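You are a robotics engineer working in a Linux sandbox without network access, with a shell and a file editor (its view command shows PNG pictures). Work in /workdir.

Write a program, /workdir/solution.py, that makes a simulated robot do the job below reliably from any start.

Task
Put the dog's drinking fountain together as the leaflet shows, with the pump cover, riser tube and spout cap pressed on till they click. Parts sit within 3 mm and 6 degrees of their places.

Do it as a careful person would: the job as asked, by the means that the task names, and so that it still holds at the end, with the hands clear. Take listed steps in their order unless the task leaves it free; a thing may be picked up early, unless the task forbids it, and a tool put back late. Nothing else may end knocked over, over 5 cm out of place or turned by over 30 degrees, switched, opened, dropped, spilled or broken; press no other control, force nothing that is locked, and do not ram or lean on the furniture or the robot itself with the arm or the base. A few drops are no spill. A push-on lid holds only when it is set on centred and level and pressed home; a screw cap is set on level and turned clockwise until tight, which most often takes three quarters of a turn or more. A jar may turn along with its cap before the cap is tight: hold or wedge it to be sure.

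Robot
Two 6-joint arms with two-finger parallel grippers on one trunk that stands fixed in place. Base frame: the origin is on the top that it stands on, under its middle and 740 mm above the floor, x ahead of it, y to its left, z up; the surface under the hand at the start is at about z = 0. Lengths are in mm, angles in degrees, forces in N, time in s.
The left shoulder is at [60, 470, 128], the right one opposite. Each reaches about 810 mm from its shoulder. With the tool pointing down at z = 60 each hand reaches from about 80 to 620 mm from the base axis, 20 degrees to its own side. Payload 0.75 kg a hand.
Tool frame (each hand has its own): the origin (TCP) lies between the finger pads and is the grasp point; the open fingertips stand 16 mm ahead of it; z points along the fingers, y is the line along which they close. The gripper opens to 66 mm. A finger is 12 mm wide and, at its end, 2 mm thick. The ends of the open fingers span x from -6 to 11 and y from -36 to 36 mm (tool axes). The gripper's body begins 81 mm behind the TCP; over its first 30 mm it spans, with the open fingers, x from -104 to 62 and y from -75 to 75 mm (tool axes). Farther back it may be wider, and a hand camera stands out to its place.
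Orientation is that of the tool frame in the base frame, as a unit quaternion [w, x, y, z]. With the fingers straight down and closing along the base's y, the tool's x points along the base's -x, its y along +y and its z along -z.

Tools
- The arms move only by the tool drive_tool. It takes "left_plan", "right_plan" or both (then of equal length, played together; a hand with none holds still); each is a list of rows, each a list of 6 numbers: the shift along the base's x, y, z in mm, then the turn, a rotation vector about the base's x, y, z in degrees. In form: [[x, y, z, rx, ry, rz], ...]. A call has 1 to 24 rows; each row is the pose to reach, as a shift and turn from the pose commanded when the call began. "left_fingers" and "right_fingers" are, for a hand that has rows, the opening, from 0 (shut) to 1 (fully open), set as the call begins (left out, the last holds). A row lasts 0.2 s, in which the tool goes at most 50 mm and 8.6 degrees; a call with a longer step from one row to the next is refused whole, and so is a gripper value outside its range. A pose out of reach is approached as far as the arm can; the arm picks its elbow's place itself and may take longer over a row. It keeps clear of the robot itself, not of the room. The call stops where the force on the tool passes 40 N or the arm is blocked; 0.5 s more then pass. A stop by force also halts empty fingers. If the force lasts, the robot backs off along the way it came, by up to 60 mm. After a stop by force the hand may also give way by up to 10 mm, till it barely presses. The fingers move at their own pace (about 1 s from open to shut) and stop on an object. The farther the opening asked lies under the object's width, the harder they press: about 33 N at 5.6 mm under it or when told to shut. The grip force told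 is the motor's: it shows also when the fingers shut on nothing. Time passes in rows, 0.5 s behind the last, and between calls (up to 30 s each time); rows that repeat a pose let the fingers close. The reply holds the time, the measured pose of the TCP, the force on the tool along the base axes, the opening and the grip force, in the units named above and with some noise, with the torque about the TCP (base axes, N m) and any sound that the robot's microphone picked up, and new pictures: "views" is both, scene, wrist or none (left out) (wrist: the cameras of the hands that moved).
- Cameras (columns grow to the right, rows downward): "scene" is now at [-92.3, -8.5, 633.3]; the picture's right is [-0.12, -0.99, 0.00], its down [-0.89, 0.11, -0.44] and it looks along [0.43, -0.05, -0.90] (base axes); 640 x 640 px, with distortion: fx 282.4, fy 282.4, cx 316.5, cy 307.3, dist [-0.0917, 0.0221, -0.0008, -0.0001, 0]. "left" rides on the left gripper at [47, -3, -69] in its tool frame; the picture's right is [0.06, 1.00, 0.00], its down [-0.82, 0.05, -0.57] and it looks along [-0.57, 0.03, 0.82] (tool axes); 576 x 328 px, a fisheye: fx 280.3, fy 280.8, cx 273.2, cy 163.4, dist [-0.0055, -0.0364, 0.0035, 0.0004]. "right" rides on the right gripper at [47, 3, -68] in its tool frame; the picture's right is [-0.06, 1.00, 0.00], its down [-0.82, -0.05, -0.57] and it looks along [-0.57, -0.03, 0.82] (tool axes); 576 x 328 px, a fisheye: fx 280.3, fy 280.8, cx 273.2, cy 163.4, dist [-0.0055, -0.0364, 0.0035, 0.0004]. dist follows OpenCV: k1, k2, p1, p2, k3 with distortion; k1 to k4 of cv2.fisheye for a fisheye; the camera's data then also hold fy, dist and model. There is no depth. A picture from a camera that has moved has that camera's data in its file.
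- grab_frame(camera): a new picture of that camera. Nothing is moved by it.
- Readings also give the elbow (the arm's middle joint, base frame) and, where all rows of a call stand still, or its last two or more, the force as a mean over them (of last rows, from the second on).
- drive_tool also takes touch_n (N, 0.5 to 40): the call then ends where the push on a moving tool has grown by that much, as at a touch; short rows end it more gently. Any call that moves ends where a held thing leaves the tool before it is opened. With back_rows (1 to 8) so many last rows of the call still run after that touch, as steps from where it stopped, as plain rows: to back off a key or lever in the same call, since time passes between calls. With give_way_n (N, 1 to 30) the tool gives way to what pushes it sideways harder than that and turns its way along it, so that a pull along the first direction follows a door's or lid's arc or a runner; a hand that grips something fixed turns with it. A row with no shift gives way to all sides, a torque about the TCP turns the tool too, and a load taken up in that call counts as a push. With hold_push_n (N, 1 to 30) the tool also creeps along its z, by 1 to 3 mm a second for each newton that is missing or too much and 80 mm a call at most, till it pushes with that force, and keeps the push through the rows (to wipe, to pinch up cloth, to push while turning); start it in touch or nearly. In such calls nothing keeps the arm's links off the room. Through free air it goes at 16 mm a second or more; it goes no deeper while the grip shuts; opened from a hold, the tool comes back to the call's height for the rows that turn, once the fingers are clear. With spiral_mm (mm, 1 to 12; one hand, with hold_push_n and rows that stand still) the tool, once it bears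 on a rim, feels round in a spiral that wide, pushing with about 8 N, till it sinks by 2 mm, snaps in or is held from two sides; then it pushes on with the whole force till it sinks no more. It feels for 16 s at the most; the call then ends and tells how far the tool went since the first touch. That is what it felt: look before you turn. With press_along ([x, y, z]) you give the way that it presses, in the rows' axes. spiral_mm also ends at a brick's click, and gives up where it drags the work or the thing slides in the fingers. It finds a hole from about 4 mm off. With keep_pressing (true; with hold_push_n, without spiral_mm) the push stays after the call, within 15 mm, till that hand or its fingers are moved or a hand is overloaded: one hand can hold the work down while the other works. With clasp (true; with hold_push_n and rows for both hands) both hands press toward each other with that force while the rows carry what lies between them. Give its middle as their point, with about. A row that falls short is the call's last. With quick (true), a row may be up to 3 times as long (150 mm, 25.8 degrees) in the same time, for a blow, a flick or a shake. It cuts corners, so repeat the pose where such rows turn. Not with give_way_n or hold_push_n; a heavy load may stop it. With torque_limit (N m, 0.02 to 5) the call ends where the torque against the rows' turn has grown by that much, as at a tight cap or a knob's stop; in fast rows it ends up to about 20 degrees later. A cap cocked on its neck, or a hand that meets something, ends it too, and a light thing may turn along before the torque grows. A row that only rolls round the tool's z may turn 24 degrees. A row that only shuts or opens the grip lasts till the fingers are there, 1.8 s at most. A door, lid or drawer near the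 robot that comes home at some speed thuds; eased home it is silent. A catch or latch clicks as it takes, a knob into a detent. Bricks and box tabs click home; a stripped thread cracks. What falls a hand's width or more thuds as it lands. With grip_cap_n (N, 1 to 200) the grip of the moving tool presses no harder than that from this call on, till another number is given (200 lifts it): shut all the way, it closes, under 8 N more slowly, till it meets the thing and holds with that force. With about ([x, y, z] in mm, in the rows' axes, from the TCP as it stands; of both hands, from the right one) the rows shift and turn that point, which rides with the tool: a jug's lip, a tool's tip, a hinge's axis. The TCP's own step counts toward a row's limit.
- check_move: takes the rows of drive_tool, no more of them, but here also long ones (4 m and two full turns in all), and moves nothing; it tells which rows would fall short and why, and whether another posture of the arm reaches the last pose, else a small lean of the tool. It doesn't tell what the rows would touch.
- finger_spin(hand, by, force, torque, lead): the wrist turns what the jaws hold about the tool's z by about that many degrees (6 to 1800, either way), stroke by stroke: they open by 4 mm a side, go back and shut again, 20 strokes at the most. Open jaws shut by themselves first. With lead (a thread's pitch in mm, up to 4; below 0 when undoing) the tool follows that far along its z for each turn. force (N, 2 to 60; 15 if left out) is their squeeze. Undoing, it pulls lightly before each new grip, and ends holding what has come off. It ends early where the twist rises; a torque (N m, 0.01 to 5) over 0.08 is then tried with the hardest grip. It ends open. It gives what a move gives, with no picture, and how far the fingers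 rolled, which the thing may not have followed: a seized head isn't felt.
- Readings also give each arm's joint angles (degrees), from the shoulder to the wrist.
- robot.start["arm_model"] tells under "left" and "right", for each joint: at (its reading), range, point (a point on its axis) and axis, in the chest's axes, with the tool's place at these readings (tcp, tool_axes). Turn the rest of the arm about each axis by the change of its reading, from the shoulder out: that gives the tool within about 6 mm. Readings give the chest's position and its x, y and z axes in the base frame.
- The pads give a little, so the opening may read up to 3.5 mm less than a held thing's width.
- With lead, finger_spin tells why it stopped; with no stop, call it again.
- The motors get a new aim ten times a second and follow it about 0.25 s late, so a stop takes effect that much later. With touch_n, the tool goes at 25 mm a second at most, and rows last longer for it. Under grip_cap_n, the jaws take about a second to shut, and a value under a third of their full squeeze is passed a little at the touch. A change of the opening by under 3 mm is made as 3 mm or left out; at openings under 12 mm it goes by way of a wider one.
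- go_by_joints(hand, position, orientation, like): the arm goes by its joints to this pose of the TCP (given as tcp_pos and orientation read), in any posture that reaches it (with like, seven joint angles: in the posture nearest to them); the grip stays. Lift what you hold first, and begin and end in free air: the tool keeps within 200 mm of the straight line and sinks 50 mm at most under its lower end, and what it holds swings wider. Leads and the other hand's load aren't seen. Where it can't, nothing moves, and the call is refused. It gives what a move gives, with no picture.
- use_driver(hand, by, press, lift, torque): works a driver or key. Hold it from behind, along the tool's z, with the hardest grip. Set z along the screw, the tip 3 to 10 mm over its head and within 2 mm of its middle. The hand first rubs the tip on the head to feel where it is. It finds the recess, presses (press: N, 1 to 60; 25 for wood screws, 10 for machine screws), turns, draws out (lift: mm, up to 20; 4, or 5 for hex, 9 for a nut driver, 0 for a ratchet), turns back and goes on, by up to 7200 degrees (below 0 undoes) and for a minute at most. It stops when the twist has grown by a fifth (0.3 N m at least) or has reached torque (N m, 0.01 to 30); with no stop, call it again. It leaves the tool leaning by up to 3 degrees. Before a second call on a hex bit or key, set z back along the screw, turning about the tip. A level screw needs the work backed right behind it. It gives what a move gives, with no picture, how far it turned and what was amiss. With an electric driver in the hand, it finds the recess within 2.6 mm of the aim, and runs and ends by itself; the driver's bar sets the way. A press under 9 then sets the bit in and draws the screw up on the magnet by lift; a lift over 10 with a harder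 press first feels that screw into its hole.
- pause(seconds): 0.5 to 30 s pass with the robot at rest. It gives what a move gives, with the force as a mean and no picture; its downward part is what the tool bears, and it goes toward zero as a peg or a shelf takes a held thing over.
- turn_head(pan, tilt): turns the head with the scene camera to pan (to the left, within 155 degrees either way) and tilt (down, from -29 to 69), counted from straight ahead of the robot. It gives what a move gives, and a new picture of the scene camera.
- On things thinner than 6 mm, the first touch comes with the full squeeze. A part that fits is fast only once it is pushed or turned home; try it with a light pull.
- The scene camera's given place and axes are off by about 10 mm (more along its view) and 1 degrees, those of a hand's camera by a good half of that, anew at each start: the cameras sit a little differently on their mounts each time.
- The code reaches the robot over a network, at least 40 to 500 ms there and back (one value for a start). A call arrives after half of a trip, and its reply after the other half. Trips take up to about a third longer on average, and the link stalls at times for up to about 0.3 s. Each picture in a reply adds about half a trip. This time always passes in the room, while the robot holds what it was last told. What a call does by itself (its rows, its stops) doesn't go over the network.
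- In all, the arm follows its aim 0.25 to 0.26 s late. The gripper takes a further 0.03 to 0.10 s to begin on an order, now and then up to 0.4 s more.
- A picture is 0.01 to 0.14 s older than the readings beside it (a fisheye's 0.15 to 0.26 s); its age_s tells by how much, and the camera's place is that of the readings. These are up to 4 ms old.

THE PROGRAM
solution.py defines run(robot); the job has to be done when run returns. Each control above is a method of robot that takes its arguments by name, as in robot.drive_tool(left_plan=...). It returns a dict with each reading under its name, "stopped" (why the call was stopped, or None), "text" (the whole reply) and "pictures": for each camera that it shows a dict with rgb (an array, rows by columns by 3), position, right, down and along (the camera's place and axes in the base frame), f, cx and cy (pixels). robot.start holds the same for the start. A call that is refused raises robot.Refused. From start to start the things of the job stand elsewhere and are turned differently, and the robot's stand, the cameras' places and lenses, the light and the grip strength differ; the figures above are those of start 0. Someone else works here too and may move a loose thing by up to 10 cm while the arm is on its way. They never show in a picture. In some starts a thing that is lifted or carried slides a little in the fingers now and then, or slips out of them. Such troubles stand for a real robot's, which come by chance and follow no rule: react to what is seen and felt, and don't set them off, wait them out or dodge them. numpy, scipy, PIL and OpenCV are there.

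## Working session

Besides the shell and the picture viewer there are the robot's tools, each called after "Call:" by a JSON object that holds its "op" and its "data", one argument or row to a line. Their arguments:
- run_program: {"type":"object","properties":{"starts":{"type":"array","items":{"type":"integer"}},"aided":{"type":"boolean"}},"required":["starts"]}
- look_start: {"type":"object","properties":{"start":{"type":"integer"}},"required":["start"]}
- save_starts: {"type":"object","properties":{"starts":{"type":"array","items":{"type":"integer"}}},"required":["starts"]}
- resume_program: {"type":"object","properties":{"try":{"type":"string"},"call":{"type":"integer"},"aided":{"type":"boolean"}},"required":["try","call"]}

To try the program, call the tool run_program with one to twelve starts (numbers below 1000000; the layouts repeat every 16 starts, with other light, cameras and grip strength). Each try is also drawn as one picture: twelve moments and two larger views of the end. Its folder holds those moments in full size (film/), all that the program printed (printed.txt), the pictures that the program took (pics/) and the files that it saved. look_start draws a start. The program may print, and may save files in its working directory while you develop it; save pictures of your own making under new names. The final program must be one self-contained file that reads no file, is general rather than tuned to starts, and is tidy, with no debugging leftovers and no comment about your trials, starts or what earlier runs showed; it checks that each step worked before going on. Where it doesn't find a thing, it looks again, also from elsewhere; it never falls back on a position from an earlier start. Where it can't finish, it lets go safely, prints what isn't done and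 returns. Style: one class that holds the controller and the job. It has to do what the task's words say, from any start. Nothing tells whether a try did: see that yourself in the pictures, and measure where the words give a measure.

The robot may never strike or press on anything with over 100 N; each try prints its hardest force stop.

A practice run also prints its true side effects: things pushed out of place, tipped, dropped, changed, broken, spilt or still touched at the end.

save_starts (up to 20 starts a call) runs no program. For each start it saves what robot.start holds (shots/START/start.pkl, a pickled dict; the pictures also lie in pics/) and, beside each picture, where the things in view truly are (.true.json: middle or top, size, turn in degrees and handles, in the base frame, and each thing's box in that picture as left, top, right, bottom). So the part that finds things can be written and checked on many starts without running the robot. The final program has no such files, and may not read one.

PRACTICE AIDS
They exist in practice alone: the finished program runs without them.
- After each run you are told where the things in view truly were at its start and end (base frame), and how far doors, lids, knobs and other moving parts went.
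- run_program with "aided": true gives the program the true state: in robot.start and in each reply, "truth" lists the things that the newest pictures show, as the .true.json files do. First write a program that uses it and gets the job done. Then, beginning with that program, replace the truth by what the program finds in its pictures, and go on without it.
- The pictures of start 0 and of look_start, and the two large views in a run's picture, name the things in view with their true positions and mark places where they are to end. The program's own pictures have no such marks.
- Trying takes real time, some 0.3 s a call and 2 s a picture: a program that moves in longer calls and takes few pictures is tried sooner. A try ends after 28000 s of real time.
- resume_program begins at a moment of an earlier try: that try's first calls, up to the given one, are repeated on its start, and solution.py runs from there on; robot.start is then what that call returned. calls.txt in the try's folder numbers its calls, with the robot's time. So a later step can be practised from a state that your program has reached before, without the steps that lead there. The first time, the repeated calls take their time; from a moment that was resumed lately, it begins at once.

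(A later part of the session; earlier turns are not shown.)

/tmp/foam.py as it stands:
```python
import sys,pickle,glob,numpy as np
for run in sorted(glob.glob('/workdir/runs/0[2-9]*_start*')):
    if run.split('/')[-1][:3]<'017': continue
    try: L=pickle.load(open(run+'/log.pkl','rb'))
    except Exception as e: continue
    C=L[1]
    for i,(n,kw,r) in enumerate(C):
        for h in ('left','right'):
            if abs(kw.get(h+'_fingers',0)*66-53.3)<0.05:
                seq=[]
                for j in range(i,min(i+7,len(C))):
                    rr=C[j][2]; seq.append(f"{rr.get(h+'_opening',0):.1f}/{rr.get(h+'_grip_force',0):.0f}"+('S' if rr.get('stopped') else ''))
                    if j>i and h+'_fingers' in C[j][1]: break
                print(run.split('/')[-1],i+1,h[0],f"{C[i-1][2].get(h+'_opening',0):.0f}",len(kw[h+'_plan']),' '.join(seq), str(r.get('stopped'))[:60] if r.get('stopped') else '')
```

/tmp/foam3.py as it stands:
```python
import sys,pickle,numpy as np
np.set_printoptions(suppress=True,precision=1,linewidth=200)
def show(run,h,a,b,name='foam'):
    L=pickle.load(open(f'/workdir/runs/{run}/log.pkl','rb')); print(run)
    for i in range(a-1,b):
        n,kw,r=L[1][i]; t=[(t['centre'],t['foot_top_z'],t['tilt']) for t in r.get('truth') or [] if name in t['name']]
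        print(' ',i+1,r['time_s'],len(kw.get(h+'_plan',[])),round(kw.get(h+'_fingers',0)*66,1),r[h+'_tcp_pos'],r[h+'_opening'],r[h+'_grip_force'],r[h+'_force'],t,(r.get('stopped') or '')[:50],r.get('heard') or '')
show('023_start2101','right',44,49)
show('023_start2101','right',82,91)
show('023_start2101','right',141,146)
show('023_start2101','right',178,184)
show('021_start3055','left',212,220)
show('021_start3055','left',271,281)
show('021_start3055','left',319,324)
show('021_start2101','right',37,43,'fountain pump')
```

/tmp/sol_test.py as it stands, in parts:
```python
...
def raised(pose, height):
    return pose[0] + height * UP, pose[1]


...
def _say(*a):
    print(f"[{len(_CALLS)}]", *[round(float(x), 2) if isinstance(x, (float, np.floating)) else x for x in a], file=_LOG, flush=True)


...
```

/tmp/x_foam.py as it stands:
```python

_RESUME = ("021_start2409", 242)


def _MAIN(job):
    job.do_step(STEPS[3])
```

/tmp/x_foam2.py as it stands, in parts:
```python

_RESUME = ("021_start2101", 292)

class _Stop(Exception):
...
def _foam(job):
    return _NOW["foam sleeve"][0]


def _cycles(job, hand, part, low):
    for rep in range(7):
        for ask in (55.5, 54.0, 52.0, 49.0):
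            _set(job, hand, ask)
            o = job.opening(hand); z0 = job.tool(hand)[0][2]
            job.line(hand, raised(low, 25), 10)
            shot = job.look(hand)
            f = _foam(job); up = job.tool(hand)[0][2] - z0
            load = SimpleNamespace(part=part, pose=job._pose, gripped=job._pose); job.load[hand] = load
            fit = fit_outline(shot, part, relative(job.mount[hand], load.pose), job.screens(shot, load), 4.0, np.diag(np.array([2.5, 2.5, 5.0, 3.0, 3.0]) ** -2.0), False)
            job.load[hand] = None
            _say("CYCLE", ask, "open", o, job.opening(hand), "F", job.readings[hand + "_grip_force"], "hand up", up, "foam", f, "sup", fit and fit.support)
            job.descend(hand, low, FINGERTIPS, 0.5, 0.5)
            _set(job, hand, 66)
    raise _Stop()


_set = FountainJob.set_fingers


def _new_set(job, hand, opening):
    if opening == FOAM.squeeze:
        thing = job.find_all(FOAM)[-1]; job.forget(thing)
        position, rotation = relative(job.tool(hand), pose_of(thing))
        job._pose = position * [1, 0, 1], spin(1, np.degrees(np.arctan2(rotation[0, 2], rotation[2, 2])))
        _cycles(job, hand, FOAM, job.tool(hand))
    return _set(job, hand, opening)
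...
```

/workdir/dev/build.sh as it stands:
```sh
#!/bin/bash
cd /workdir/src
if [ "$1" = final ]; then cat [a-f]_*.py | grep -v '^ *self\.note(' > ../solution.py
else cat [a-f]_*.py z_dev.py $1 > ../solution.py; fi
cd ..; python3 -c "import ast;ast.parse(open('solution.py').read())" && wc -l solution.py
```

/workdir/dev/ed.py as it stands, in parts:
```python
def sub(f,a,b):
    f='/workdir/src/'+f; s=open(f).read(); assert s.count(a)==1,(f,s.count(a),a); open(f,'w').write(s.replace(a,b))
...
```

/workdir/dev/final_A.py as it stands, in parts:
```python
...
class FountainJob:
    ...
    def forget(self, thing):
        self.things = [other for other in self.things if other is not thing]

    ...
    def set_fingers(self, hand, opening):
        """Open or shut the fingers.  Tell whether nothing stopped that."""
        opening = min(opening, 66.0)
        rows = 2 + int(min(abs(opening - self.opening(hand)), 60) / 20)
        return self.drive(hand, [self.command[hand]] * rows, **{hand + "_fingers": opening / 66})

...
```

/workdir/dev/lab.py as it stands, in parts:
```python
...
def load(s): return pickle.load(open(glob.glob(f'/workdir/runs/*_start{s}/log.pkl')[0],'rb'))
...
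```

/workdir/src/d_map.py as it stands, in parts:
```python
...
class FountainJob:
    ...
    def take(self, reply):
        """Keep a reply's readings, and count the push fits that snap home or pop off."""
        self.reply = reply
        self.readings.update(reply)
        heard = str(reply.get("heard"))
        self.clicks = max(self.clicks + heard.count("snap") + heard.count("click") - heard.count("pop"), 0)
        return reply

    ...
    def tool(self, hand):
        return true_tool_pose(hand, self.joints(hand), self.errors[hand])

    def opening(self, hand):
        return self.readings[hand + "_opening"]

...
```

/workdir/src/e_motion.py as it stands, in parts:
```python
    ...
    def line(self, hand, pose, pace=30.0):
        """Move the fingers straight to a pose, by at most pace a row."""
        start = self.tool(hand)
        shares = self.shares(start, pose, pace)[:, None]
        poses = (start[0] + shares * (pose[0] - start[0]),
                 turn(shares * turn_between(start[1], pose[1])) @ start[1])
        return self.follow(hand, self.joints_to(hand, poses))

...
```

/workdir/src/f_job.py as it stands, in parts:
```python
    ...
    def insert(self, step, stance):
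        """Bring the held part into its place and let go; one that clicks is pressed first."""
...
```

```bash
cd /workdir && cut -c1-200 runs/026_start3055/mylog.txt; sed -i 's/"021_start3055", 196/"021_start2409", 242/' /tmp/x_foam.py; dev/build.sh /tmp/x_foam.py
```

```text
[0] plan foam sleeve left tilts 15.0 15.0 yaws 315 290 roll 0.0 cost 6.06 
[17]   !! drive_tool {'stopped': 'stopped in row 1 (left hand): the held thing left the tool; the commanded pose is now the measured one', 'stopped in row 1 (left hand)': 'the held thing left the tool
[17] grip [ 1.9 -1.7  0.1] 54.1
[19] load sup 0.48 chi 2.1 SLID [1.  0.  5.5] [-0.3  0.2]
[23] load unseen (np.float64(0.3350383631713555), np.float64(0.0))
[23] MISHAP the foam sleeve slipped out of the fingers
[40] inspect [288.9 -84.8   5.7] foam sleeve NONE true [416.5 134.4  -0.    0. ] []
[50] inspect [287.5 -84.6   5.7] foam sleeve NONE true [416.5 134.4  -0.    0. ] []
[63] inspect [412. 132.   0.] foam sleeve mid [414.7 135.6  15. ] lean 0.0 head 0.0 true [416.5 134.4  -0.    0. ] [((21.1), 0, 0), ((15.2), 180, 0), ((4.6), 90, -90), ((3.6), 90, -165)]
[63] plan foam sleeve left tilts 15.0 15.0 yaws 315 290 roll 0.0 cost 6.06 
[78]   !! drive_tool {'stopped': 'stopped in row 2 (left hand): the held thing left the tool; the commanded pose is now the measured one', 'stopped in row 2 (left hand)': 'the held thing left the tool
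[78] grip [-0.7  0.3 -0.6] 51.8
[89] MISHAP the foam sleeve has slid in the fingers
[106] inspect [415.  135.7   0. ] foam sleeve mid [413.6 136.2  15. ] lean 0.0 head 0.0 true [415.5 134.3  -0.    0. ] [((16.7), 0, 0), ((14.0), 180, 0)]
[106] plan foam sleeve left tilts 15.0 15.0 yaws 315 290 roll 0.0 cost 6.06 
[121]   !! drive_tool {'stopped': 'stopped in row 2 (left hand): the held thing left the tool; the commanded pose is now the measured one', 'stopped in row 2 (left hand)': 'the held thing left the too
[121] grip [-0.5 -0.1 -0.7] 52.5
[123] load sup 0.58 chi 12.44  [ 0.4 -0.7  0.5] [-0.3 -0.5]
[127] load sup 0.54 chi 10.55  [ 0.5 -0.5  0.6] [-0.2 -0.4]
[130] load sup 0.61 chi 11.07  [ 0.5 -0.5  0.6] [-0.3 -0.4]
[138] aimed [-0.1  0.4 53. ] true [ 1.  0. 52.  1.] Fz -3.1 true-est [ 0.8 -0.4 -1.7]
[141]   !! drive_tool {'stopped': 'stopped in row 1 (left hand): the held thing left the tool; the commanded pose is now the measured one', 'stopped in row 1 (left hand)': 'the held thing left the too
[141] down [-0.5 -1.1 45.9] true [ 0. -2. 44.  7.] Fz -3.0
[150] aimed [-0.   0.4 48.6] true [ 0.  0. 49.  1.] Fz 1.2 true-est [ 0.1 -0.5 -0.8]
[160] down [-0.5  0.4 35.2] true [ 0.  1. 45.  1.] Fz 8.3
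[160] rests [-0.5  0.4 35.2] true [ 0.  1. 45.  1.] Fz 8.3
[164] placed foam sleeve UNSEEN col 0.55 true [-2.  1. 30. 11.]
[180] tips [-3.6  0.9 -0.4] 1.6
[183] placed foam sleeve [-0.9  0.9  0.3] lean 1.56 sup 0.93 col 0.62 true [0. 1. 0. 0.]
[183] cpu 15.95 time 565.4
2021 solution.py
```

Call:
{"op": "resume_program", "data": {
  "try": "021_start2409",
  "call": 242,
  "aided": true
}}

```text
start 2409: the program ran to its end; ended at 429 s after 37 calls; force stops 0; side effects: none; picture: runs/027_start2409/film.png
truly, at the start (base frame, mm): fountain basin middle [260.0, -126.0, 52.0], turned -91.0 degrees; fountain pump middle [130.0, 87.0, 22.0], turned 107.0 degrees; pump impeller middle [269.0, 28.0, 16.0], turned -54.0 degrees; foam sleeve middle [422.0, 0.0, 15.0], turned 104.0 degrees; filter tray middle [368.0, 173.0, 12.0], turned 1.0 degrees; carbon filter middle [186.0, -306.0, 9.0], turned 110.0 degrees; carbon filter middle [417.0, -156.0, 9.0], turned 11.0 degrees; steel lid middle [412.0, -468.0, 10.0], turned 162.0 degrees; pump cover middle [55.0, 172.0, 16.0], turned -111.0 degrees; riser tube middle [262.0, -265.0, 37.0], turned -67.0 degrees; spout cap middle [206.0, 204.0, 13.0], turned -149.0 degrees; leaflet middle [602.0, -85.0, 133.0], turned -89.0 degrees
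truly, at the end (base frame, mm): fountain basin middle [260.0, -126.0, 52.0], turned -91.0 degrees; fountain pump middle [259.0, -127.0, 29.0], turned 82.0 degrees; pump impeller middle [259.0, -127.0, 45.0], turned -61.0 degrees; foam sleeve middle [259.0, -127.0, 31.0], turned 122.0 degrees; filter tray middle [368.0, 173.0, 12.0], turned 1.0 degrees; carbon filter middle [186.0, -306.0, 9.0], turned 110.0 degrees; carbon filter middle [417.0, -156.0, 9.0], turned 11.0 degrees; steel lid middle [412.0, -468.0, 10.0], turned 162.0 degrees; pump cover middle [259.0, -127.0, 63.0], turned -128.0 degrees; riser tube middle [262.0, -265.0, 37.0], turned -67.0 degrees; spout cap middle [206.0, 204.0, 13.0], turned -149.0 degrees; leaflet middle [602.0, -85.0, 133.0], turned -89.0 degrees
```

```bash
cd /workdir && cut -c1-200 runs/027_start2409/mylog.txt; python3 /tmp/foam.py
```

```text
[0] plan foam sleeve right tilts 10.0 10.0 yaws 45 60 roll 0.0 cost 1.79 
[13]   !! drive_tool {'stopped': 'stopped in row 2 (right hand): the held thing left the tool; the commanded pose is now the measured one', 'stopped in row 2 (right hand)': 'the held thing left the to
[13] grip [-0.4  0.4  0.7] 54.0
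[15] load sup 0.53 chi 5.88 SLID [-0.1 -0.9 -4.6] [-1.9 -0.8]
[20] load sup 0.51 chi 19.37  [-0.8 -0.  -2.6] [-0.8 -0. ]
[23] load sup 0.51 chi 19.1  [-0.8 -0.  -2.6] [-0.9 -0. ]
[28] aimed [ 0.4  0.1 52.7] true [ 1.  1. 50.  0.] Fz 4.8 true-est [ 0.1  0.7 -2.6]
[33] down [-0.1 -0.7 33.9] true [ 0. -1. 29.  5.] Fz 5.1
[33] rests [-0.1 -0.7 33.9] true [ 0. -1. 29.  5.] Fz 5.1
[37] placed foam sleeve [-0.2 -1.7 -0.6] lean 1.0 sup 0.81 col 0.75 true [-1. -1.  0.  0.]
[37] cpu 1.19 time 428.3
025_start2101 48 r 66 2 52.7/0S 52.7/1 52.7/1 52.7/1 52.7/0 52.7/1 52.7/1 stopped in row 2 (right hand): the held thing left the tool;
026_start3055 17 l 66 2 54.1/1S 53.1/0 53.1/0 53.1/0 53.1/0 53.1/0 53.1/0 stopped in row 1 (left hand): the held thing left the tool; 
026_start3055 78 l 66 2 51.8/1S 51.8/1 51.8/1 51.8/1 51.8/0 51.8/1 51.8/1 stopped in row 2 (left hand): the held thing left the tool; 
026_start3055 121 l 66 2 52.5/2S 52.2/1 52.2/1 52.2/1 52.5/1 52.2/1 52.2/1 stopped in row 2 (left hand): the held thing left the tool; 
027_start2409 13 r 66 2 54.0/2S 53.2/0 53.2/1 53.2/1 53.2/0 53.2/0 53.2/1 stopped in row 2 (right hand): the held thing left the tool;
```

```bash
cd /workdir && python3 - <<'EOF'
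exec(open('/tmp/foam3.py').read().split("show('023")[0])
show('026_start3055','left',15,23)
show('026_start3055','left',76,84)
show('026_start3055','left',119,128)
show('027_start2409','right',11,22)
show('022_start3055','left',14,22)
EOF
for d in runs/02[2-7]*; do echo $d $(stat -c %y $d/solution.py | cut -c12-19) $(stat -c %y $d/film.png | cut -c12-19); done; ls runs/026_start3055/pics | head -20
```

```text
026_start3055
  15 322.4 1 0 [414.6, 122.1, 30.1] 65.9 0.1 [2.3, -1.7, 3.5] [([414.0, 127.0, 15.0], [0.0, 30.0], 0)]  
  16 323.3 1 0 [414.6, 122.5, 29.4] 65.9 0.1 [1.3, -1.6, 3.0] [([414.0, 127.0, 15.0], [0.0, 30.0], 0)]  
  17 324.9 2 53.3 [414.6, 122.6, 29.0] 54.1 0.7 [2.5, -1.3, 1.4] [([415.0, 128.0, 15.0], [0.0, 30.0], 0)] stopped in row 1 (left hand): the held thing left  
  18 327.1 5 0 [413.9, 123.1, 50.0] 53.1 0.0 [3.3, -3.5, -4.5] [([414.0, 129.0, 15.0], [0.0, 30.0], 0)]  
  19 327.9 1 0 [414.0, 122.9, 50.4] 53.1 0.1 [3.1, -2.9, -4.9] [([414.0, 129.0, 15.0], [0.0, 30.0], 0)]  
  20 330.1 6 0 [414.7, 122.3, 146.5] 53.1 0.0 [1.4, -0.2, -5.6] [([414.0, 129.0, 15.0], [0.0, 30.0], 0)]  
  21 333.6 14 0 [283.2, -97.2, 141.9] 53.1 0.1 [-7.4, 18.1, -4.8] [([414.0, 129.0, 15.0], [0.0, 30.0], 0)]  
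  22 334.7 2 0 [282.9, -96.1, 136.8] 53.1 0.0 [7.9, -20.2, 4.8] [([414.0, 129.0, 15.0], [0.0, 30.0], 0)]  
  23 335.6 1 0 [282.8, -96.1, 136.8] 53.1 0.0 [7.8, -18.9, 3.2] [([414.0, 129.0, 15.0], [0.0, 30.0], 0)]  
026_start3055
  76 427.3 1 0 [413.4, 125.7, 30.2] 65.9 0.0 [2.4, -0.9, 3.7] [([414.0, 129.0, 15.0], [0.0, 30.0], 0)]  
  77 428.2 1 0 [412.6, 125.2, 28.7] 65.9 0.1 [0.8, -0.7, 3.6] [([414.0, 129.0, 15.0], [0.0, 30.0], 0)]  
  78 429.9 2 53.3 [412.0, 124.6, 27.7] 51.8 1.2 [-2.1, 1.5, -0.1] [([414.0, 128.0, 15.0], [0.0, 30.0], 0)] stopped in row 2 (left hand): the held thing left  
  79 431.6 5 0 [411.5, 125.4, 48.8] 51.8 1.0 [0.6, -1.1, -6.3] [([414.0, 129.0, 36.0], [21.0, 51.0], 0)]  
  80 432.5 1 0 [411.7, 125.3, 49.2] 51.8 1.2 [0.1, -0.4, -5.8] [([414.0, 129.0, 36.0], [21.0, 52.0], 0)]  
  81 433.5 1 0 [414.0, 123.1, 48.9] 51.8 1.0 [7.8, -7.1, 0.0] [([416.0, 127.0, 36.0], [20.0, 52.0], 1)]  
  82 434.4 1 0 [413.1, 123.9, 43.6] 51.8 0.5 [4.9, -4.4, 0.5] [([415.0, 128.0, 31.0], [15.0, 47.0], 1)]  
  83 435.3 1 0 [411.5, 123.7, 37.9] 51.8 1.0 [2.7, -3.0, 2.6] [([414.0, 127.0, 25.0], [9.0, 41.0], 2)]  
  84 436.1 1 0 [411.9, 124.5, 34.2] 51.8 1.3 [0.9, -0.7, 3.3] [([414.0, 128.0, 21.0], [5.0, 38.0], 2)]  
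026_start3055
  119 495.2 1 0 [411.2, 124.6, 30.4] 65.6 0.0 [1.8, -2.3, 4.8] [([413.0, 129.0, 15.0], [0.0, 30.0], 0)]  
  120 496.1 1 0 [411.8, 125.4, 28.2] 65.6 0.0 [1.8, -0.7, 3.4] [([413.0, 129.0, 15.0], [0.0, 30.0], 0)]  
  121 497.5 2 53.3 [411.6, 125.3, 27.7] 52.5 2.1 [-1.2, 1.9, 2.1] [([413.0, 129.0, 15.0], [0.0, 30.0], 0)] stopped in row 2 (left hand): the held thing left  
  122 499.2 5 0 [411.6, 125.5, 49.3] 52.2 1.2 [0.0, -0.4, -7.3] [([414.0, 129.0, 36.0], [21.0, 51.0], 0)]  
  123 500.0 1 0 [411.8, 125.3, 49.8] 52.2 0.7 [0.6, 0.0, -6.4] [([414.0, 129.0, 37.0], [22.0, 52.0], 0)]  
  124 502.1 6 0 [412.8, 123.3, 151.1] 52.2 1.2 [0.6, -0.2, -6.0] [([415.0, 127.0, 138.0], [123.0, 153.0], 0)]  
  125 505.8 15 0 [283.6, -98.0, 150.2] 52.5 0.7 [4.4, -10.9, 3.9] [([288.0, -94.0, 138.0], [122.0, 153.0], 1)]  
  126 506.9 2 0 [281.9, -94.3, 134.1] 52.2 0.9 [9.9, -26.3, 4.2] [([286.0, -90.0, 121.0], [105.0, 137.0], 1)]  
  127 507.7 1 0 [281.9, -94.3, 134.2] 52.2 1.2 [9.7, -24.5, 4.0] [([286.0, -90.0, 121.0], [106.0, 137.0], 1)]  
  128 509.1 2 0 [282.0, -94.4, 128.7] 52.5 0.9 [9.2, -25.7, 3.2] [([286.0, -91.0, 116.0], [100.0, 132.0], 1)]  
027_start2409
  11 391.9 1 0 [425.7, -2.2, 27.2] 65.7 0.0 [4.7, 6.2, 2.6] [([422.0, 0.0, 15.0], [0.0, 30.0], 0)]  
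  12 392.8 1 0 [425.3, -2.5, 26.5] 65.7 0.1 [-2.1, -3.0, 2.4] [([422.0, 0.0, 15.0], [0.0, 30.0], 0)]  
  13 394.5 2 53.3 [425.1, -3.0, 26.2] 54.0 1.5 [-6.4, -7.4, 0.7] [([423.0, 0.0, 15.0], [0.0, 30.0], 0)] stopped in row 2 (right hand): the held thing left 
  14 396.8 5 0 [425.6, -2.6, 46.2] 53.2 0.4 [-0.5, -2.4, -5.1] [([423.0, 0.0, 29.0], [14.0, 45.0], 0)]  
  15 397.7 1 0 [425.7, -2.5, 46.7] 53.2 0.6 [-0.5, -0.5, -5.8] [([423.0, 0.0, 30.0], [15.0, 45.0], 0)]  
  16 399.7 5 0 [427.8, 0.3, 122.7] 53.2 0.6 [-14.1, -18.6, -5.6] [([425.0, 3.0, 106.0], [90.0, 121.0], 1)]  
  17 404.1 18 0 [267.6, -121.8, 172.7] 53.2 0.5 [6.1, 10.7, 3.1] [([265.0, -119.0, 156.0], [140.0, 172.0], 1)]  
  18 405.2 2 0 [263.7, -126.8, 171.9] 53.2 0.2 [6.3, 10.5, 0.6] [([261.0, -125.0, 155.0], [139.0, 171.0], 2)]  
  19 406.4 2 0 [259.0, -128.4, 152.0] 53.2 0.7 [0.8, 0.1, 4.8] [([257.0, -126.0, 135.0], [119.0, 152.0], 2)]  
  20 407.4 1 0 [258.9, -128.5, 151.7] 53.2 0.4 [0.4, -0.1, 3.9] [([257.0, -126.0, 135.0], [119.0, 151.0], 2)]  
  21 409.0 3 0 [258.5, -129.0, 132.1] 53.2 0.6 [1.2, 1.2, 4.3] [([256.0, -127.0, 115.0], [99.0, 132.0], 2)]  
  22 410.4 3 0 [261.3, -127.6, 123.4] 53.2 0.7 [0.8, 3.0, 3.9] [([259.0, -125.0, 107.0], [91.0, 122.0], 0)]  
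022_start3055
  14 321.7 1 0 [411.8, 122.9, 33.8] 65.9 0.1 [1.7, -2.7, 4.5] [([414.0, 127.0, 15.0], [0.0, 30.0], 0)]  
  15 322.6 1 0 [410.5, 124.1, 28.3] 65.9 0.0 [-5.4, 5.5, 1.9] [([414.0, 127.0, 15.0], [0.0, 30.0], 0)]  
  16 324.2 2 54.5 [410.7, 123.9, 28.4] 55.0 0.5 [1.1, -2.1, 0.5] [([414.0, 127.0, 15.0], [0.0, 30.0], 0)] stopped in row 1 (left hand): the held thing left  
  17 325.9 5 0 [410.6, 124.3, 49.7] 53.1 1.2 [0.2, 0.1, -6.8] [([415.0, 126.0, 35.0], [20.0, 50.0], 0)]  
  18 326.8 1 0 [410.7, 124.1, 50.1] 53.1 0.9 [1.2, -0.9, -7.3] [([415.0, 125.0, 35.0], [20.0, 50.0], 0)]  
  19 328.8 6 0 [411.5, 123.0, 150.9] 53.1 0.7 [0.4, -0.2, -6.4] [([416.0, 124.0, 136.0], [121.0, 151.0], 0)]  
  20 332.3 14 0 [283.3, -93.5, 148.7] 53.1 0.4 [-8.2, 20.3, -6.5] [([289.0, -93.0, 134.0], [119.0, 149.0], 0)]  
  21 333.4 2 0 [282.6, -93.0, 145.7] 53.1 0.2 [6.4, -18.2, 4.5] [([288.0, -92.0, 131.0], [115.0, 146.0], 1)]  
  22 334.2 1 0 [282.5, -92.9, 145.7] 53.1 0.7 [6.1, -16.9, 4.1] [([288.0, -92.0, 131.0], [115.0, 146.0], 1)]  
runs/022_start3055 03:40:48 00:00:00
runs/023_start2101 04:00:01 00:00:00
runs/024_start2101 04:40:06 00:00:00
runs/025_start2101 05:06:33 00:00:00
runs/026_start3055 05:15:44 00:00:00
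runs/027_start2409 05:32:16 00:00:00
231_right.json
231_right.png
238_left.json
238_left.png
243_left.json
243_left.png
251_left.json
251_left.png
256_left.json
256_left.png
265_right.json
265_right.png
269_right.json
269_right.png
274_right.json
274_right.png
280_right.json
280_right.png
285_right.json
285_right.png
```

```bash
cd /workdir && python3 - <<'EOF'
import pickle,numpy as np,cv2
L=pickle.load(open('/workdir/runs/026_start3055/log.pkl','rb'))
ims=[(i+1,c[2]['pictures']['left']['rgb']) for i,c in enumerate(L[1]) if 'left' in (c[2].get('pictures') or {}) and (i<20 or 70<i<81)]
print([i for i,_ in ims])
ims=[cv2.putText(np.ascontiguousarray(im[...,::-1]),str(i),(10,30),0,1,(0,0,255),2) for i,im in ims][-6:]
while len(ims)%2: ims.append(ims[-1]*0)
cv2.imwrite('/tmp/foam_pics.png',np.vstack([np.hstack(ims[k:k+2]) for k in range(0,len(ims),2)]))
EOF
```

```text
[7, 11, 19, 74, 80]
```

View /tmp/foam_pics.png

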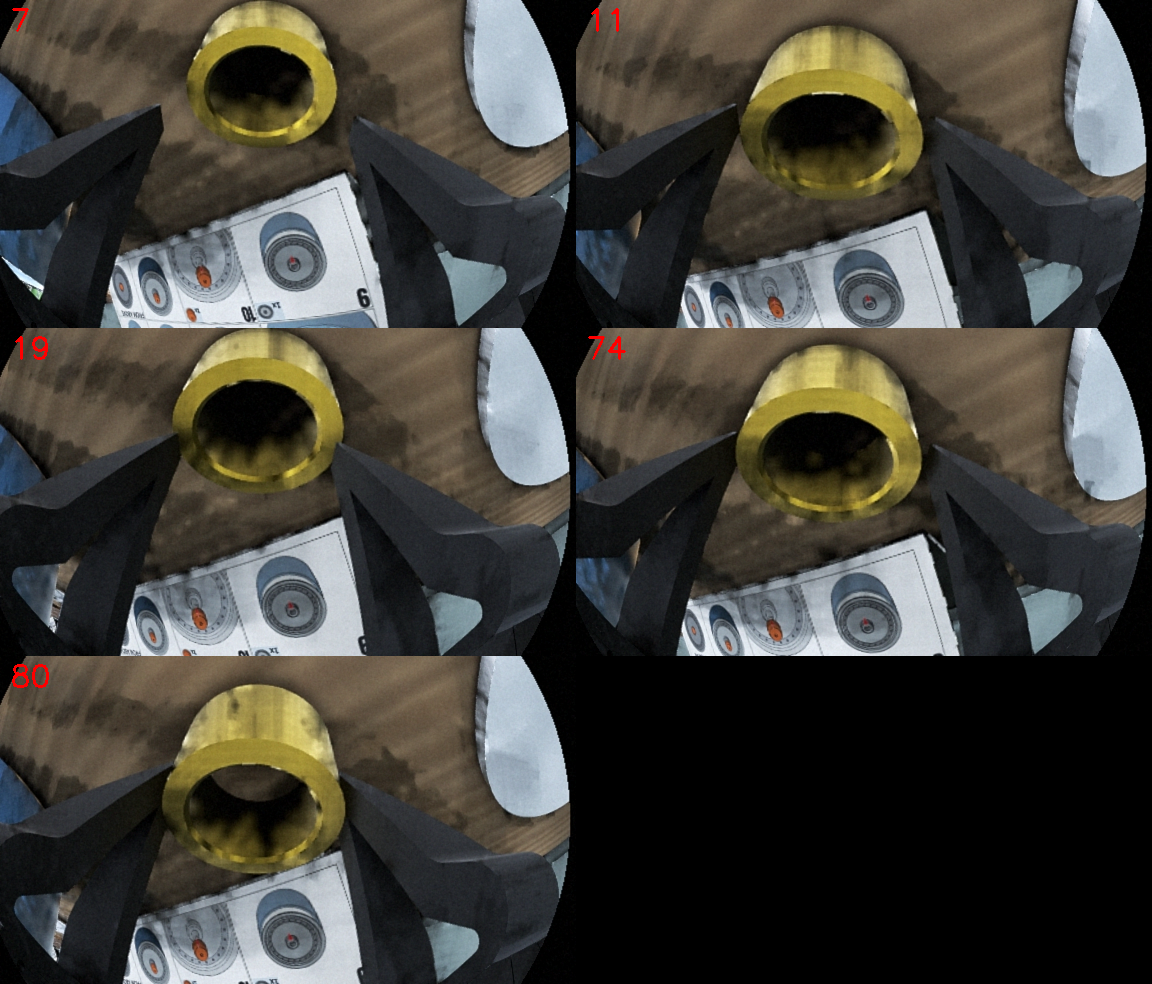

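```bash
cd /workdir && python3 - <<'EOF'
s=open('/tmp/x_foam2.py').read()
s=s.replace('"021_start2101", 292','"021_start3055", 196')
a=s.index('def _cycles'); b=s.index('_set = FountainJob')
s=s[:a]+'''def _cycles(job, hand, part, low):
    rng = np.random.default_rng(1)
    for rep in range(8):
        for mode in ("now", "wait", "two"):
            if mode == "two":
                _set(job, hand, 59.5)
            done = _set(job, hand, 55.0)
            seq = [(job.opening(hand), job.readings[hand + "_grip_force"])]
            if mode == "wait":
                job.take(job.robot.pause(seconds=2.5))
                seq.append((job.opening(hand), job.readings[hand + "_grip_force"]))
            here = job.tool(hand)
            job.line(hand, raised(here, 25), 10)
            seq.append((job.opening(hand), job.readings[hand + "_grip_force"]))
            f = _foam(job); up = job.tool(hand)[0][2] - here[0][2]
            _say("CYCLE", mode, done, seq, "hand up", up, "foam", f)
            job.line(hand, raised(low, 1), 10)
            _set(job, hand, 66)
            f = _foam(job)
            if rep == 0 and mode == "now":
                off = low[0] - np.r_[f[:2], 0]
            job.line(hand, (np.r_[f[:2], 0] + off + low[1][:, 1] * rng.choice([-2.5, 2.5]), low[1]), 10)
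    raise _Stop()


'''+s[b:]
open('/tmp/x_foam3.py','w').write(s)
EOF
dev/build.sh /tmp/x_foam3.py
```

```text
2069 solution.py
```

Call:
{"op": "resume_program", "data": {
  "try": "021_start3055",
  "call": 196,
  "aided": true
}}

```text
start 3055: the program ran to its end; ended at 535 s after 152 calls; force stops 0; side effects: none; picture: runs/028_start3055/film.png
truly, at the start (base frame, mm): fountain basin middle [285.0, -90.0, 52.0], turned -90.0 degrees; fountain pump middle [251.0, 97.0, 22.0], turned 116.0 degrees; pump impeller middle [144.0, 213.0, 16.0], turned 12.0 degrees; foam sleeve middle [414.0, 127.0, 15.0], turned -54.0 degrees; filter tray middle [497.0, 307.0, 12.0], turned -160.0 degrees; carbon filter middle [109.0, -80.0, 9.0], turned -179.0 degrees; carbon filter middle [221.0, -267.0, 9.0], turned 72.0 degrees; steel lid middle [359.0, -491.0, 10.0], turned -157.0 degrees; pump cover middle [435.0, -94.0, 16.0], turned 145.0 degrees; riser tube middle [358.0, -229.0, 37.0], turned -79.0 degrees; spout cap middle [137.0, 91.0, 13.0], turned -34.0 degrees; leaflet middle [589.0, -102.0, 133.0], turned -94.0 degrees
truly, at the end (base frame, mm): fountain basin middle [285.0, -90.0, 52.0], turned -90.0 degrees; fountain pump middle [285.0, -89.0, 29.0], turned 121.0 degrees; foam sleeve middle [401.0, 115.0, 29.0], turned -47.0 degrees; filter tray middle [497.0, 307.0, 12.0], turned -160.0 degrees; carbon filter middle [109.0, -80.0, 9.0], turned -179.0 degrees; carbon filter middle [221.0, -267.0, 9.0], turned 72.0 degrees; steel lid middle [359.0, -491.0, 10.0], turned -157.0 degrees; pump cover middle [285.0, -89.0, 63.0], turned 30.0 degrees; riser tube middle [358.0, -229.0, 37.0], turned -79.0 degrees; spout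 cap middle [137.0, 91.0, 13.0], turned -34.0 degrees; leaflet middle [589.0, -102.0, 133.0], turned -94.0 degrees
ick
    self.set_fingers(hand, part.squeeze)
    ~~~~~~~~~~~~~~~~^^^^^^^^^^^^^^^^^^^^
  File "solution.py", line 2061, in _new_set
    _cycles(job, hand, FOAM, job.tool(hand))
    ~~~~~~~^^^^^^^^^^^^^^^^^^^^^^^^^^^^^^^^^
  File "solution.py", line 2050, in _cycles
    raise _Stop()
<run_path>._Stop
```

```bash
cd /workdir && grep CYCLE runs/028_start3055/mylog.txt | sort -k3,3 -s | cut -c1-200
```

```text
[18] CYCLE now False [(53.8, 1.1), (53.8, 1.1)] hand up 19.77 foam [414. 128.  20.   0.]
[35] CYCLE now False [(55.4, 0.2), (53.8, 0.4)] hand up 20.87 foam [414. 128.  21.   0.]
[52] CYCLE now False [(53.4, 0.4), (53.4, 0.7)] hand up 19.97 foam [416. 125.  20.   0.]
[69] CYCLE now True [(54.7, 6.3), (53.8, 0.6)] hand up 24.69 foam [416. 124.  24.   0.]
[86] CYCLE now True [(53.4, 1.5), (55.0, 0.1)] hand up 23.32 foam [411. 124.   0.   0.]
[103] CYCLE now True [(55.0, 0.1), (55.0, 0.0)] hand up 21.75 foam [401. 115.  -3.  90.]
[120] CYCLE now True [(55.0, 0.0), (55.0, 0.1)] hand up 20.57 foam [401. 115.  -3.  90.]
[137] CYCLE now True [(55.0, 0.1), (55.0, 0.0)] hand up 22.94 foam [401. 115.  -4.  90.]
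[30] CYCLE two False [(53.8, 1.5), (53.8, 1.2)] hand up 19.76 foam [415. 128.  20.   0.]
[47] CYCLE two False [(55.7, 0.0), (55.0, 1.7)] hand up 20.57 foam [412. 126.   5.   0.]
[64] CYCLE two True [(54.7, 5.2), (53.8, 1.5)] hand up 23.85 foam [415. 129.  23.   0.]
[81] CYCLE two False [(55.7, 0.1), (54.4, 0.6)] hand up 20.97 foam [414. 128.  21.   0.]
[98] CYCLE two True [(55.0, 0.0), (55.0, 0.1)] hand up 22.25 foam [401. 115.  -3.  90.]
[115] CYCLE two True [(55.0, 0.0), (55.0, 0.0)] hand up 20.95 foam [401. 115.  -3.  90.]
[132] CYCLE two True [(55.0, 0.0), (55.0, 0.0)] hand up 24.12 foam [401. 115.  -4.  90.]
[149] CYCLE two True [(55.0, 0.0), (55.0, 0.1)] hand up 22.83 foam [401. 115.  -3.  90.]
[24] CYCLE wait False [(53.1, 1.5), (53.1, 0.0), (53.1, 1.0)] hand up 20.86 foam [414. 126.  21.   0.]
[41] CYCLE wait False [(53.1, 0.8), (53.1, 0.9), (53.1, 1.0)] hand up 20.56 foam [415. 128.  20.   0.]
[58] CYCLE wait False [(55.7, 0.5), (54.1, 1.0), (54.1, 1.3)] hand up 18.97 foam [417. 127.  19.   0.]
[75] CYCLE wait False [(53.4, 2.1), (53.4, 1.6), (53.4, 1.9)] hand up 21.37 foam [409. 125.  21.   0.]
[92] CYCLE wait True [(55.0, 0.0), (55.0, 0.1), (55.0, 0.1)] hand up 18.79 foam [401. 115.  -4.  90.]
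[109] CYCLE wait True [(55.0, 0.0), (55.0, 0.1), (55.0, 0.1)] hand up 22.25 foam [401. 115.  -3.  90.]
[126] CYCLE wait True [(55.0, 0.1), (55.0, 0.0), (55.0, 0.0)] hand up 22.94 foam [401. 115.  -4.  90.]
[143] CYCLE wait True [(55.0, 0.1), (55.0, 0.1), (55.0, 0.0)] hand up 23.84 foam [401. 115.  -4.  90.]
```

```bash
cd /workdir && python3 - <<'EOF'
s=open('/tmp/x_foam3.py').read()
a=s.index('def _cycles'); b=s.index('_set = FountainJob')
s=s[:a]+'''def _cycles(job, hand, part, low):
    rng = np.random.default_rng(2)
    off = low[0] - np.r_[_foam(job)[:2], 0]
    for rep in range(26):
        done = _set(job, hand, 55.0); t0 = job.readings["time_s"]
        seq = [(0.0, job.opening(hand), job.readings[hand + "_grip_force"])]
        for k in range(4):
            job.take(job.robot.pause(seconds=0.5))
            seq.append((round(job.readings["time_s"] - t0, 1), job.opening(hand), job.readings[hand + "_grip_force"]))
        here = job.tool(hand)
        job.line(hand, raised(here, 16), 10)
        seq.append((job.opening(hand), job.readings[hand + "_grip_force"]))
        f = _foam(job); up = job.tool(hand)[0][2] - here[0][2]
        _say("CYCLE", done, seq, "hand up", up, "foam", f)
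        if f[2] > up - 4:
            job.line(hand, raised(low, 1), 10)
        _set(job, hand, 66)
        f = _foam(job)
        job.line(hand, (np.r_[f[:2], 0] + off + low[1][:, 1] * rng.choice([-1.5, 1.5]), low[1]), 10)
    raise _Stop()


'''+s[b:]
open('/tmp/x_foam4.py','w').write(s)
EOF
dev/build.sh /tmp/x_foam4.py
```

```text
2066 solution.py
```

Call:
{"op": "resume_program", "data": {
  "try": "021_start3055",
  "call": 196,
  "aided": true
}}

```text
start 3055: the program ran to its end; ended at 623 s after 250 calls; force stops 0; side effects: none; picture: runs/029_start3055/film.png
truly, at the start (base frame, mm): fountain basin middle [285.0, -90.0, 52.0], turned -90.0 degrees; fountain pump middle [251.0, 97.0, 22.0], turned 116.0 degrees; pump impeller middle [144.0, 213.0, 16.0], turned 12.0 degrees; foam sleeve middle [414.0, 127.0, 15.0], turned -54.0 degrees; filter tray middle [497.0, 307.0, 12.0], turned -160.0 degrees; carbon filter middle [109.0, -80.0, 9.0], turned -179.0 degrees; carbon filter middle [221.0, -267.0, 9.0], turned 72.0 degrees; steel lid middle [359.0, -491.0, 10.0], turned -157.0 degrees; pump cover middle [435.0, -94.0, 16.0], turned 145.0 degrees; riser tube middle [358.0, -229.0, 37.0], turned -79.0 degrees; spout cap middle [137.0, 91.0, 13.0], turned -34.0 degrees; leaflet middle [589.0, -102.0, 133.0], turned -94.0 degrees
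truly, at the end (base frame, mm): fountain basin middle [285.0, -90.0, 52.0], turned -90.0 degrees; fountain pump middle [285.0, -89.0, 29.0], turned 121.0 degrees; foam sleeve middle [416.0, 128.0, 15.0], turned -53.0 degrees; filter tray middle [497.0, 307.0, 12.0], turned -160.0 degrees; carbon filter middle [109.0, -80.0, 9.0], turned -179.0 degrees; carbon filter middle [221.0, -267.0, 9.0], turned 72.0 degrees; steel lid middle [359.0, -491.0, 10.0], turned -157.0 degrees; pump cover middle [285.0, -89.0, 63.0], turned 30.0 degrees; riser tube middle [358.0, -229.0, 37.0], turned -79.0 degrees; spout cap middle [137.0, 91.0, 13.0], turned -34.0 degrees; leaflet middle [589.0, -102.0, 133.0], turned -94.0 degrees
ick
    self.set_fingers(hand, part.squeeze)
    ~~~~~~~~~~~~~~~~^^^^^^^^^^^^^^^^^^^^
  File "solution.py", line 2058, in _new_set
    _cycles(job, hand, FOAM, job.tool(hand))
    ~~~~~~~^^^^^^^^^^^^^^^^^^^^^^^^^^^^^^^^^
  File "solution.py", line 2047, in _cycles
    raise _Stop()
<run_path>._Stop
```

```bash
cd /workdir && grep CYCLE runs/029_start3055/mylog.txt | cut -c1-230
```

```text
[22] CYCLE False [(0.0, 53.8, 0.7), (1.2, 53.8, 1.0), (2.4, 53.8, 0.7), (3.6, 53.8, 1.2), (4.7, 53.8, 0.2), (53.8, 0.6)] hand up 10.99 foam [414. 128.  11.   0.]
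[31] CYCLE False [(0.0, 56.0, 0.0), (1.1, 53.4, 0.7), (2.3, 53.4, 0.7), (3.5, 53.4, 0.7), (4.6, 53.4, 0.8), (53.4, 0.4)] hand up 10.69 foam [416. 130.  11.   0.]
[40] CYCLE False [(0.0, 53.8, 0.0), (1.2, 53.8, 0.5), (2.4, 53.8, 1.3), (3.6, 53.8, 0.9), (4.7, 53.8, 0.5), (53.8, 0.2)] hand up 11.69 foam [415. 128.  12.   0.]
[49] CYCLE False [(0.0, 55.7, 0.2), (1.1, 54.1, 1.3), (2.3, 54.1, 0.5), (3.5, 54.1, 0.5), (4.6, 54.1, 0.8), (54.1, 0.7)] hand up 11.59 foam [413. 127.  11.   0.]
[58] CYCLE False [(0.0, 53.1, 0.8), (1.1, 53.8, 1.2), (2.3, 53.4, 1.1), (3.5, 53.4, 0.5), (4.7, 53.4, 1.0), (53.4, 0.8)] hand up 10.4 foam [412. 129.  11.   0.]
[67] CYCLE False [(0.0, 55.4, 0.0), (1.1, 54.7, 0.3), (2.3, 55.0, 0.1), (3.5, 55.0, 0.9), (4.6, 55.0, 1.3), (55.0, 0.3)] hand up 11.2 foam [415. 125.  11.   0.]
[76] CYCLE False [(0.0, 53.4, 0.4), (1.2, 53.4, 0.4), (2.4, 53.4, 0.9), (3.5, 53.4, 0.3), (4.7, 53.4, 0.6), (53.4, 1.0)] hand up 11.9 foam [413. 131.  12.   0.]
[85] CYCLE False [(0.0, 53.8, 0.4), (1.2, 53.8, 0.7), (2.3, 53.8, 0.7), (3.5, 53.8, 0.3), (4.7, 53.8, 0.3), (53.8, 0.2)] hand up 12.79 foam [418. 126.  13.   1.]
[94] CYCLE False [(0.0, 56.0, 0.1), (1.1, 53.4, 1.1), (2.3, 53.4, 0.8), (3.5, 53.4, 0.5), (4.6, 53.4, 1.4), (53.4, 0.5)] hand up 12.78 foam [415. 126.  13.   0.]
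[103] CYCLE False [(0.0, 53.8, 0.3), (1.2, 53.8, 0.9), (2.4, 53.8, 0.9), (3.5, 53.8, 0.7), (4.7, 53.8, 0.4), (53.8, 0.6)] hand up 13.17 foam [411. 127.  13.   0.]
[112] CYCLE False [(0.0, 53.8, 0.6), (1.1, 53.8, 1.2), (2.3, 53.8, 0.9), (3.5, 53.8, 0.6), (4.7, 53.8, 0.4), (53.8, 0.4)] hand up 11.7 foam [417. 129.  11.   1.]
[121] CYCLE False [(0.0, 55.4, 0.1), (1.2, 54.1, 0.7), (2.3, 54.1, 1.2), (3.5, 54.1, 0.5), (4.7, 54.1, 1.2), (54.1, 1.2)] hand up 11.58 foam [417. 130.  12.   0.]
[130] CYCLE False [(0.0, 55.7, 0.0), (1.2, 54.4, 1.6), (2.3, 54.4, 1.8), (3.5, 54.4, 1.5), (4.7, 54.1, 0.2), (54.1, 0.6)] hand up 12.69 foam [416. 131.  12.   0.]
[139] CYCLE False [(0.0, 53.4, 1.3), (1.1, 53.4, 1.1), (2.3, 53.4, 1.0), (3.5, 53.4, 1.6), (4.7, 53.4, 1.2), (53.4, 0.8)] hand up 12.18 foam [416. 129.  12.   0.]
[148] CYCLE False [(0.0, 55.4, 0.1), (1.2, 54.7, 0.0), (2.3, 55.0, 1.4), (3.5, 55.0, 1.0), (4.7, 55.0, 1.1), (55.0, 0.7)] hand up 10.79 foam [415. 128.  10.   0.]
[157] CYCLE False [(0.0, 53.4, 0.9), (1.2, 53.4, 0.5), (2.3, 53.4, 0.9), (3.5, 53.4, 0.7), (4.7, 53.4, 0.9), (53.4, 0.6)] hand up 12.29 foam [415. 131.  12.   0.]
[166] CYCLE False [(0.0, 56.0, 0.1), (1.1, 53.4, 1.3), (2.3, 53.4, 1.2), (3.5, 53.4, 1.3), (4.7, 53.4, 0.6), (53.4, 1.2)] hand up 11.69 foam [417. 125.  11.   0.]
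[175] CYCLE False [(0.0, 55.4, 0.1), (1.1, 54.4, 1.3), (2.3, 54.1, 0.8), (3.5, 54.1, 0.3), (4.6, 54.1, 0.0), (54.1, 0.9)] hand up 11.6 foam [413. 130.  11.   0.]
[184] CYCLE False [(0.0, 55.7, 0.1), (1.1, 54.7, 0.1), (2.3, 55.0, 0.8), (3.5, 55.0, 0.4), (4.7, 55.0, 0.3), (55.0, 0.1)] hand up 11.89 foam [413. 130.  12.   0.]
[193] CYCLE True [(0.0, 53.8, 1.0), (1.1, 53.8, 1.1), (2.3, 53.8, 0.5), (3.5, 53.8, 1.0), (4.7, 53.8, 1.0), (53.8, 1.0)] hand up 10.4 foam [415. 125.  10.   1.]
[202] CYCLE True [(0.0, 56.0, 8.3), (1.2, 53.4, 1.4), (2.4, 53.8, 1.5), (3.5, 53.8, 1.5), (4.7, 53.4, 1.4), (53.4, 1.2)] hand up 15.64 foam [417. 129.  15.   0.]
[211] CYCLE False [(0.0, 56.3, 0.0), (1.2, 53.4, 0.9), (2.4, 53.4, 0.7), (3.5, 53.4, 0.9), (4.7, 53.4, 0.6), (53.4, 0.6)] hand up 11.39 foam [415. 128.  12.   0.]
[220] CYCLE False [(0.0, 53.8, 1.1), (1.2, 53.8, 1.0), (2.4, 53.8, 0.9), (3.5, 53.8, 1.2), (4.7, 53.8, 0.4), (53.8, 0.6)] hand up 12.28 foam [415. 130.  12.   0.]
[229] CYCLE False [(0.0, 55.7, 0.0), (1.1, 54.4, 1.7), (2.3, 54.4, 1.1), (3.5, 54.4, 1.4), (4.7, 54.4, 1.7), (54.4, 1.3)] hand up 11.29 foam [413. 129.  11.   0.]
[238] CYCLE False [(0.0, 55.7, 0.4), (1.2, 54.1, 0.8), (2.3, 54.1, 1.2), (3.5, 54.1, 0.6), (4.7, 54.1, 0.7), (54.1, 1.4)] hand up 11.7 foam [416. 126.  11.   0.]
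[247] CYCLE False [(0.0, 53.8, 1.2), (1.2, 53.8, 1.1), (2.4, 53.8, 0.6), (3.6, 53.8, 0.9), (4.7, 53.8, 1.0), (53.8, 0.9)] hand up 11.69 foam [415. 129.  12.   0.]
```

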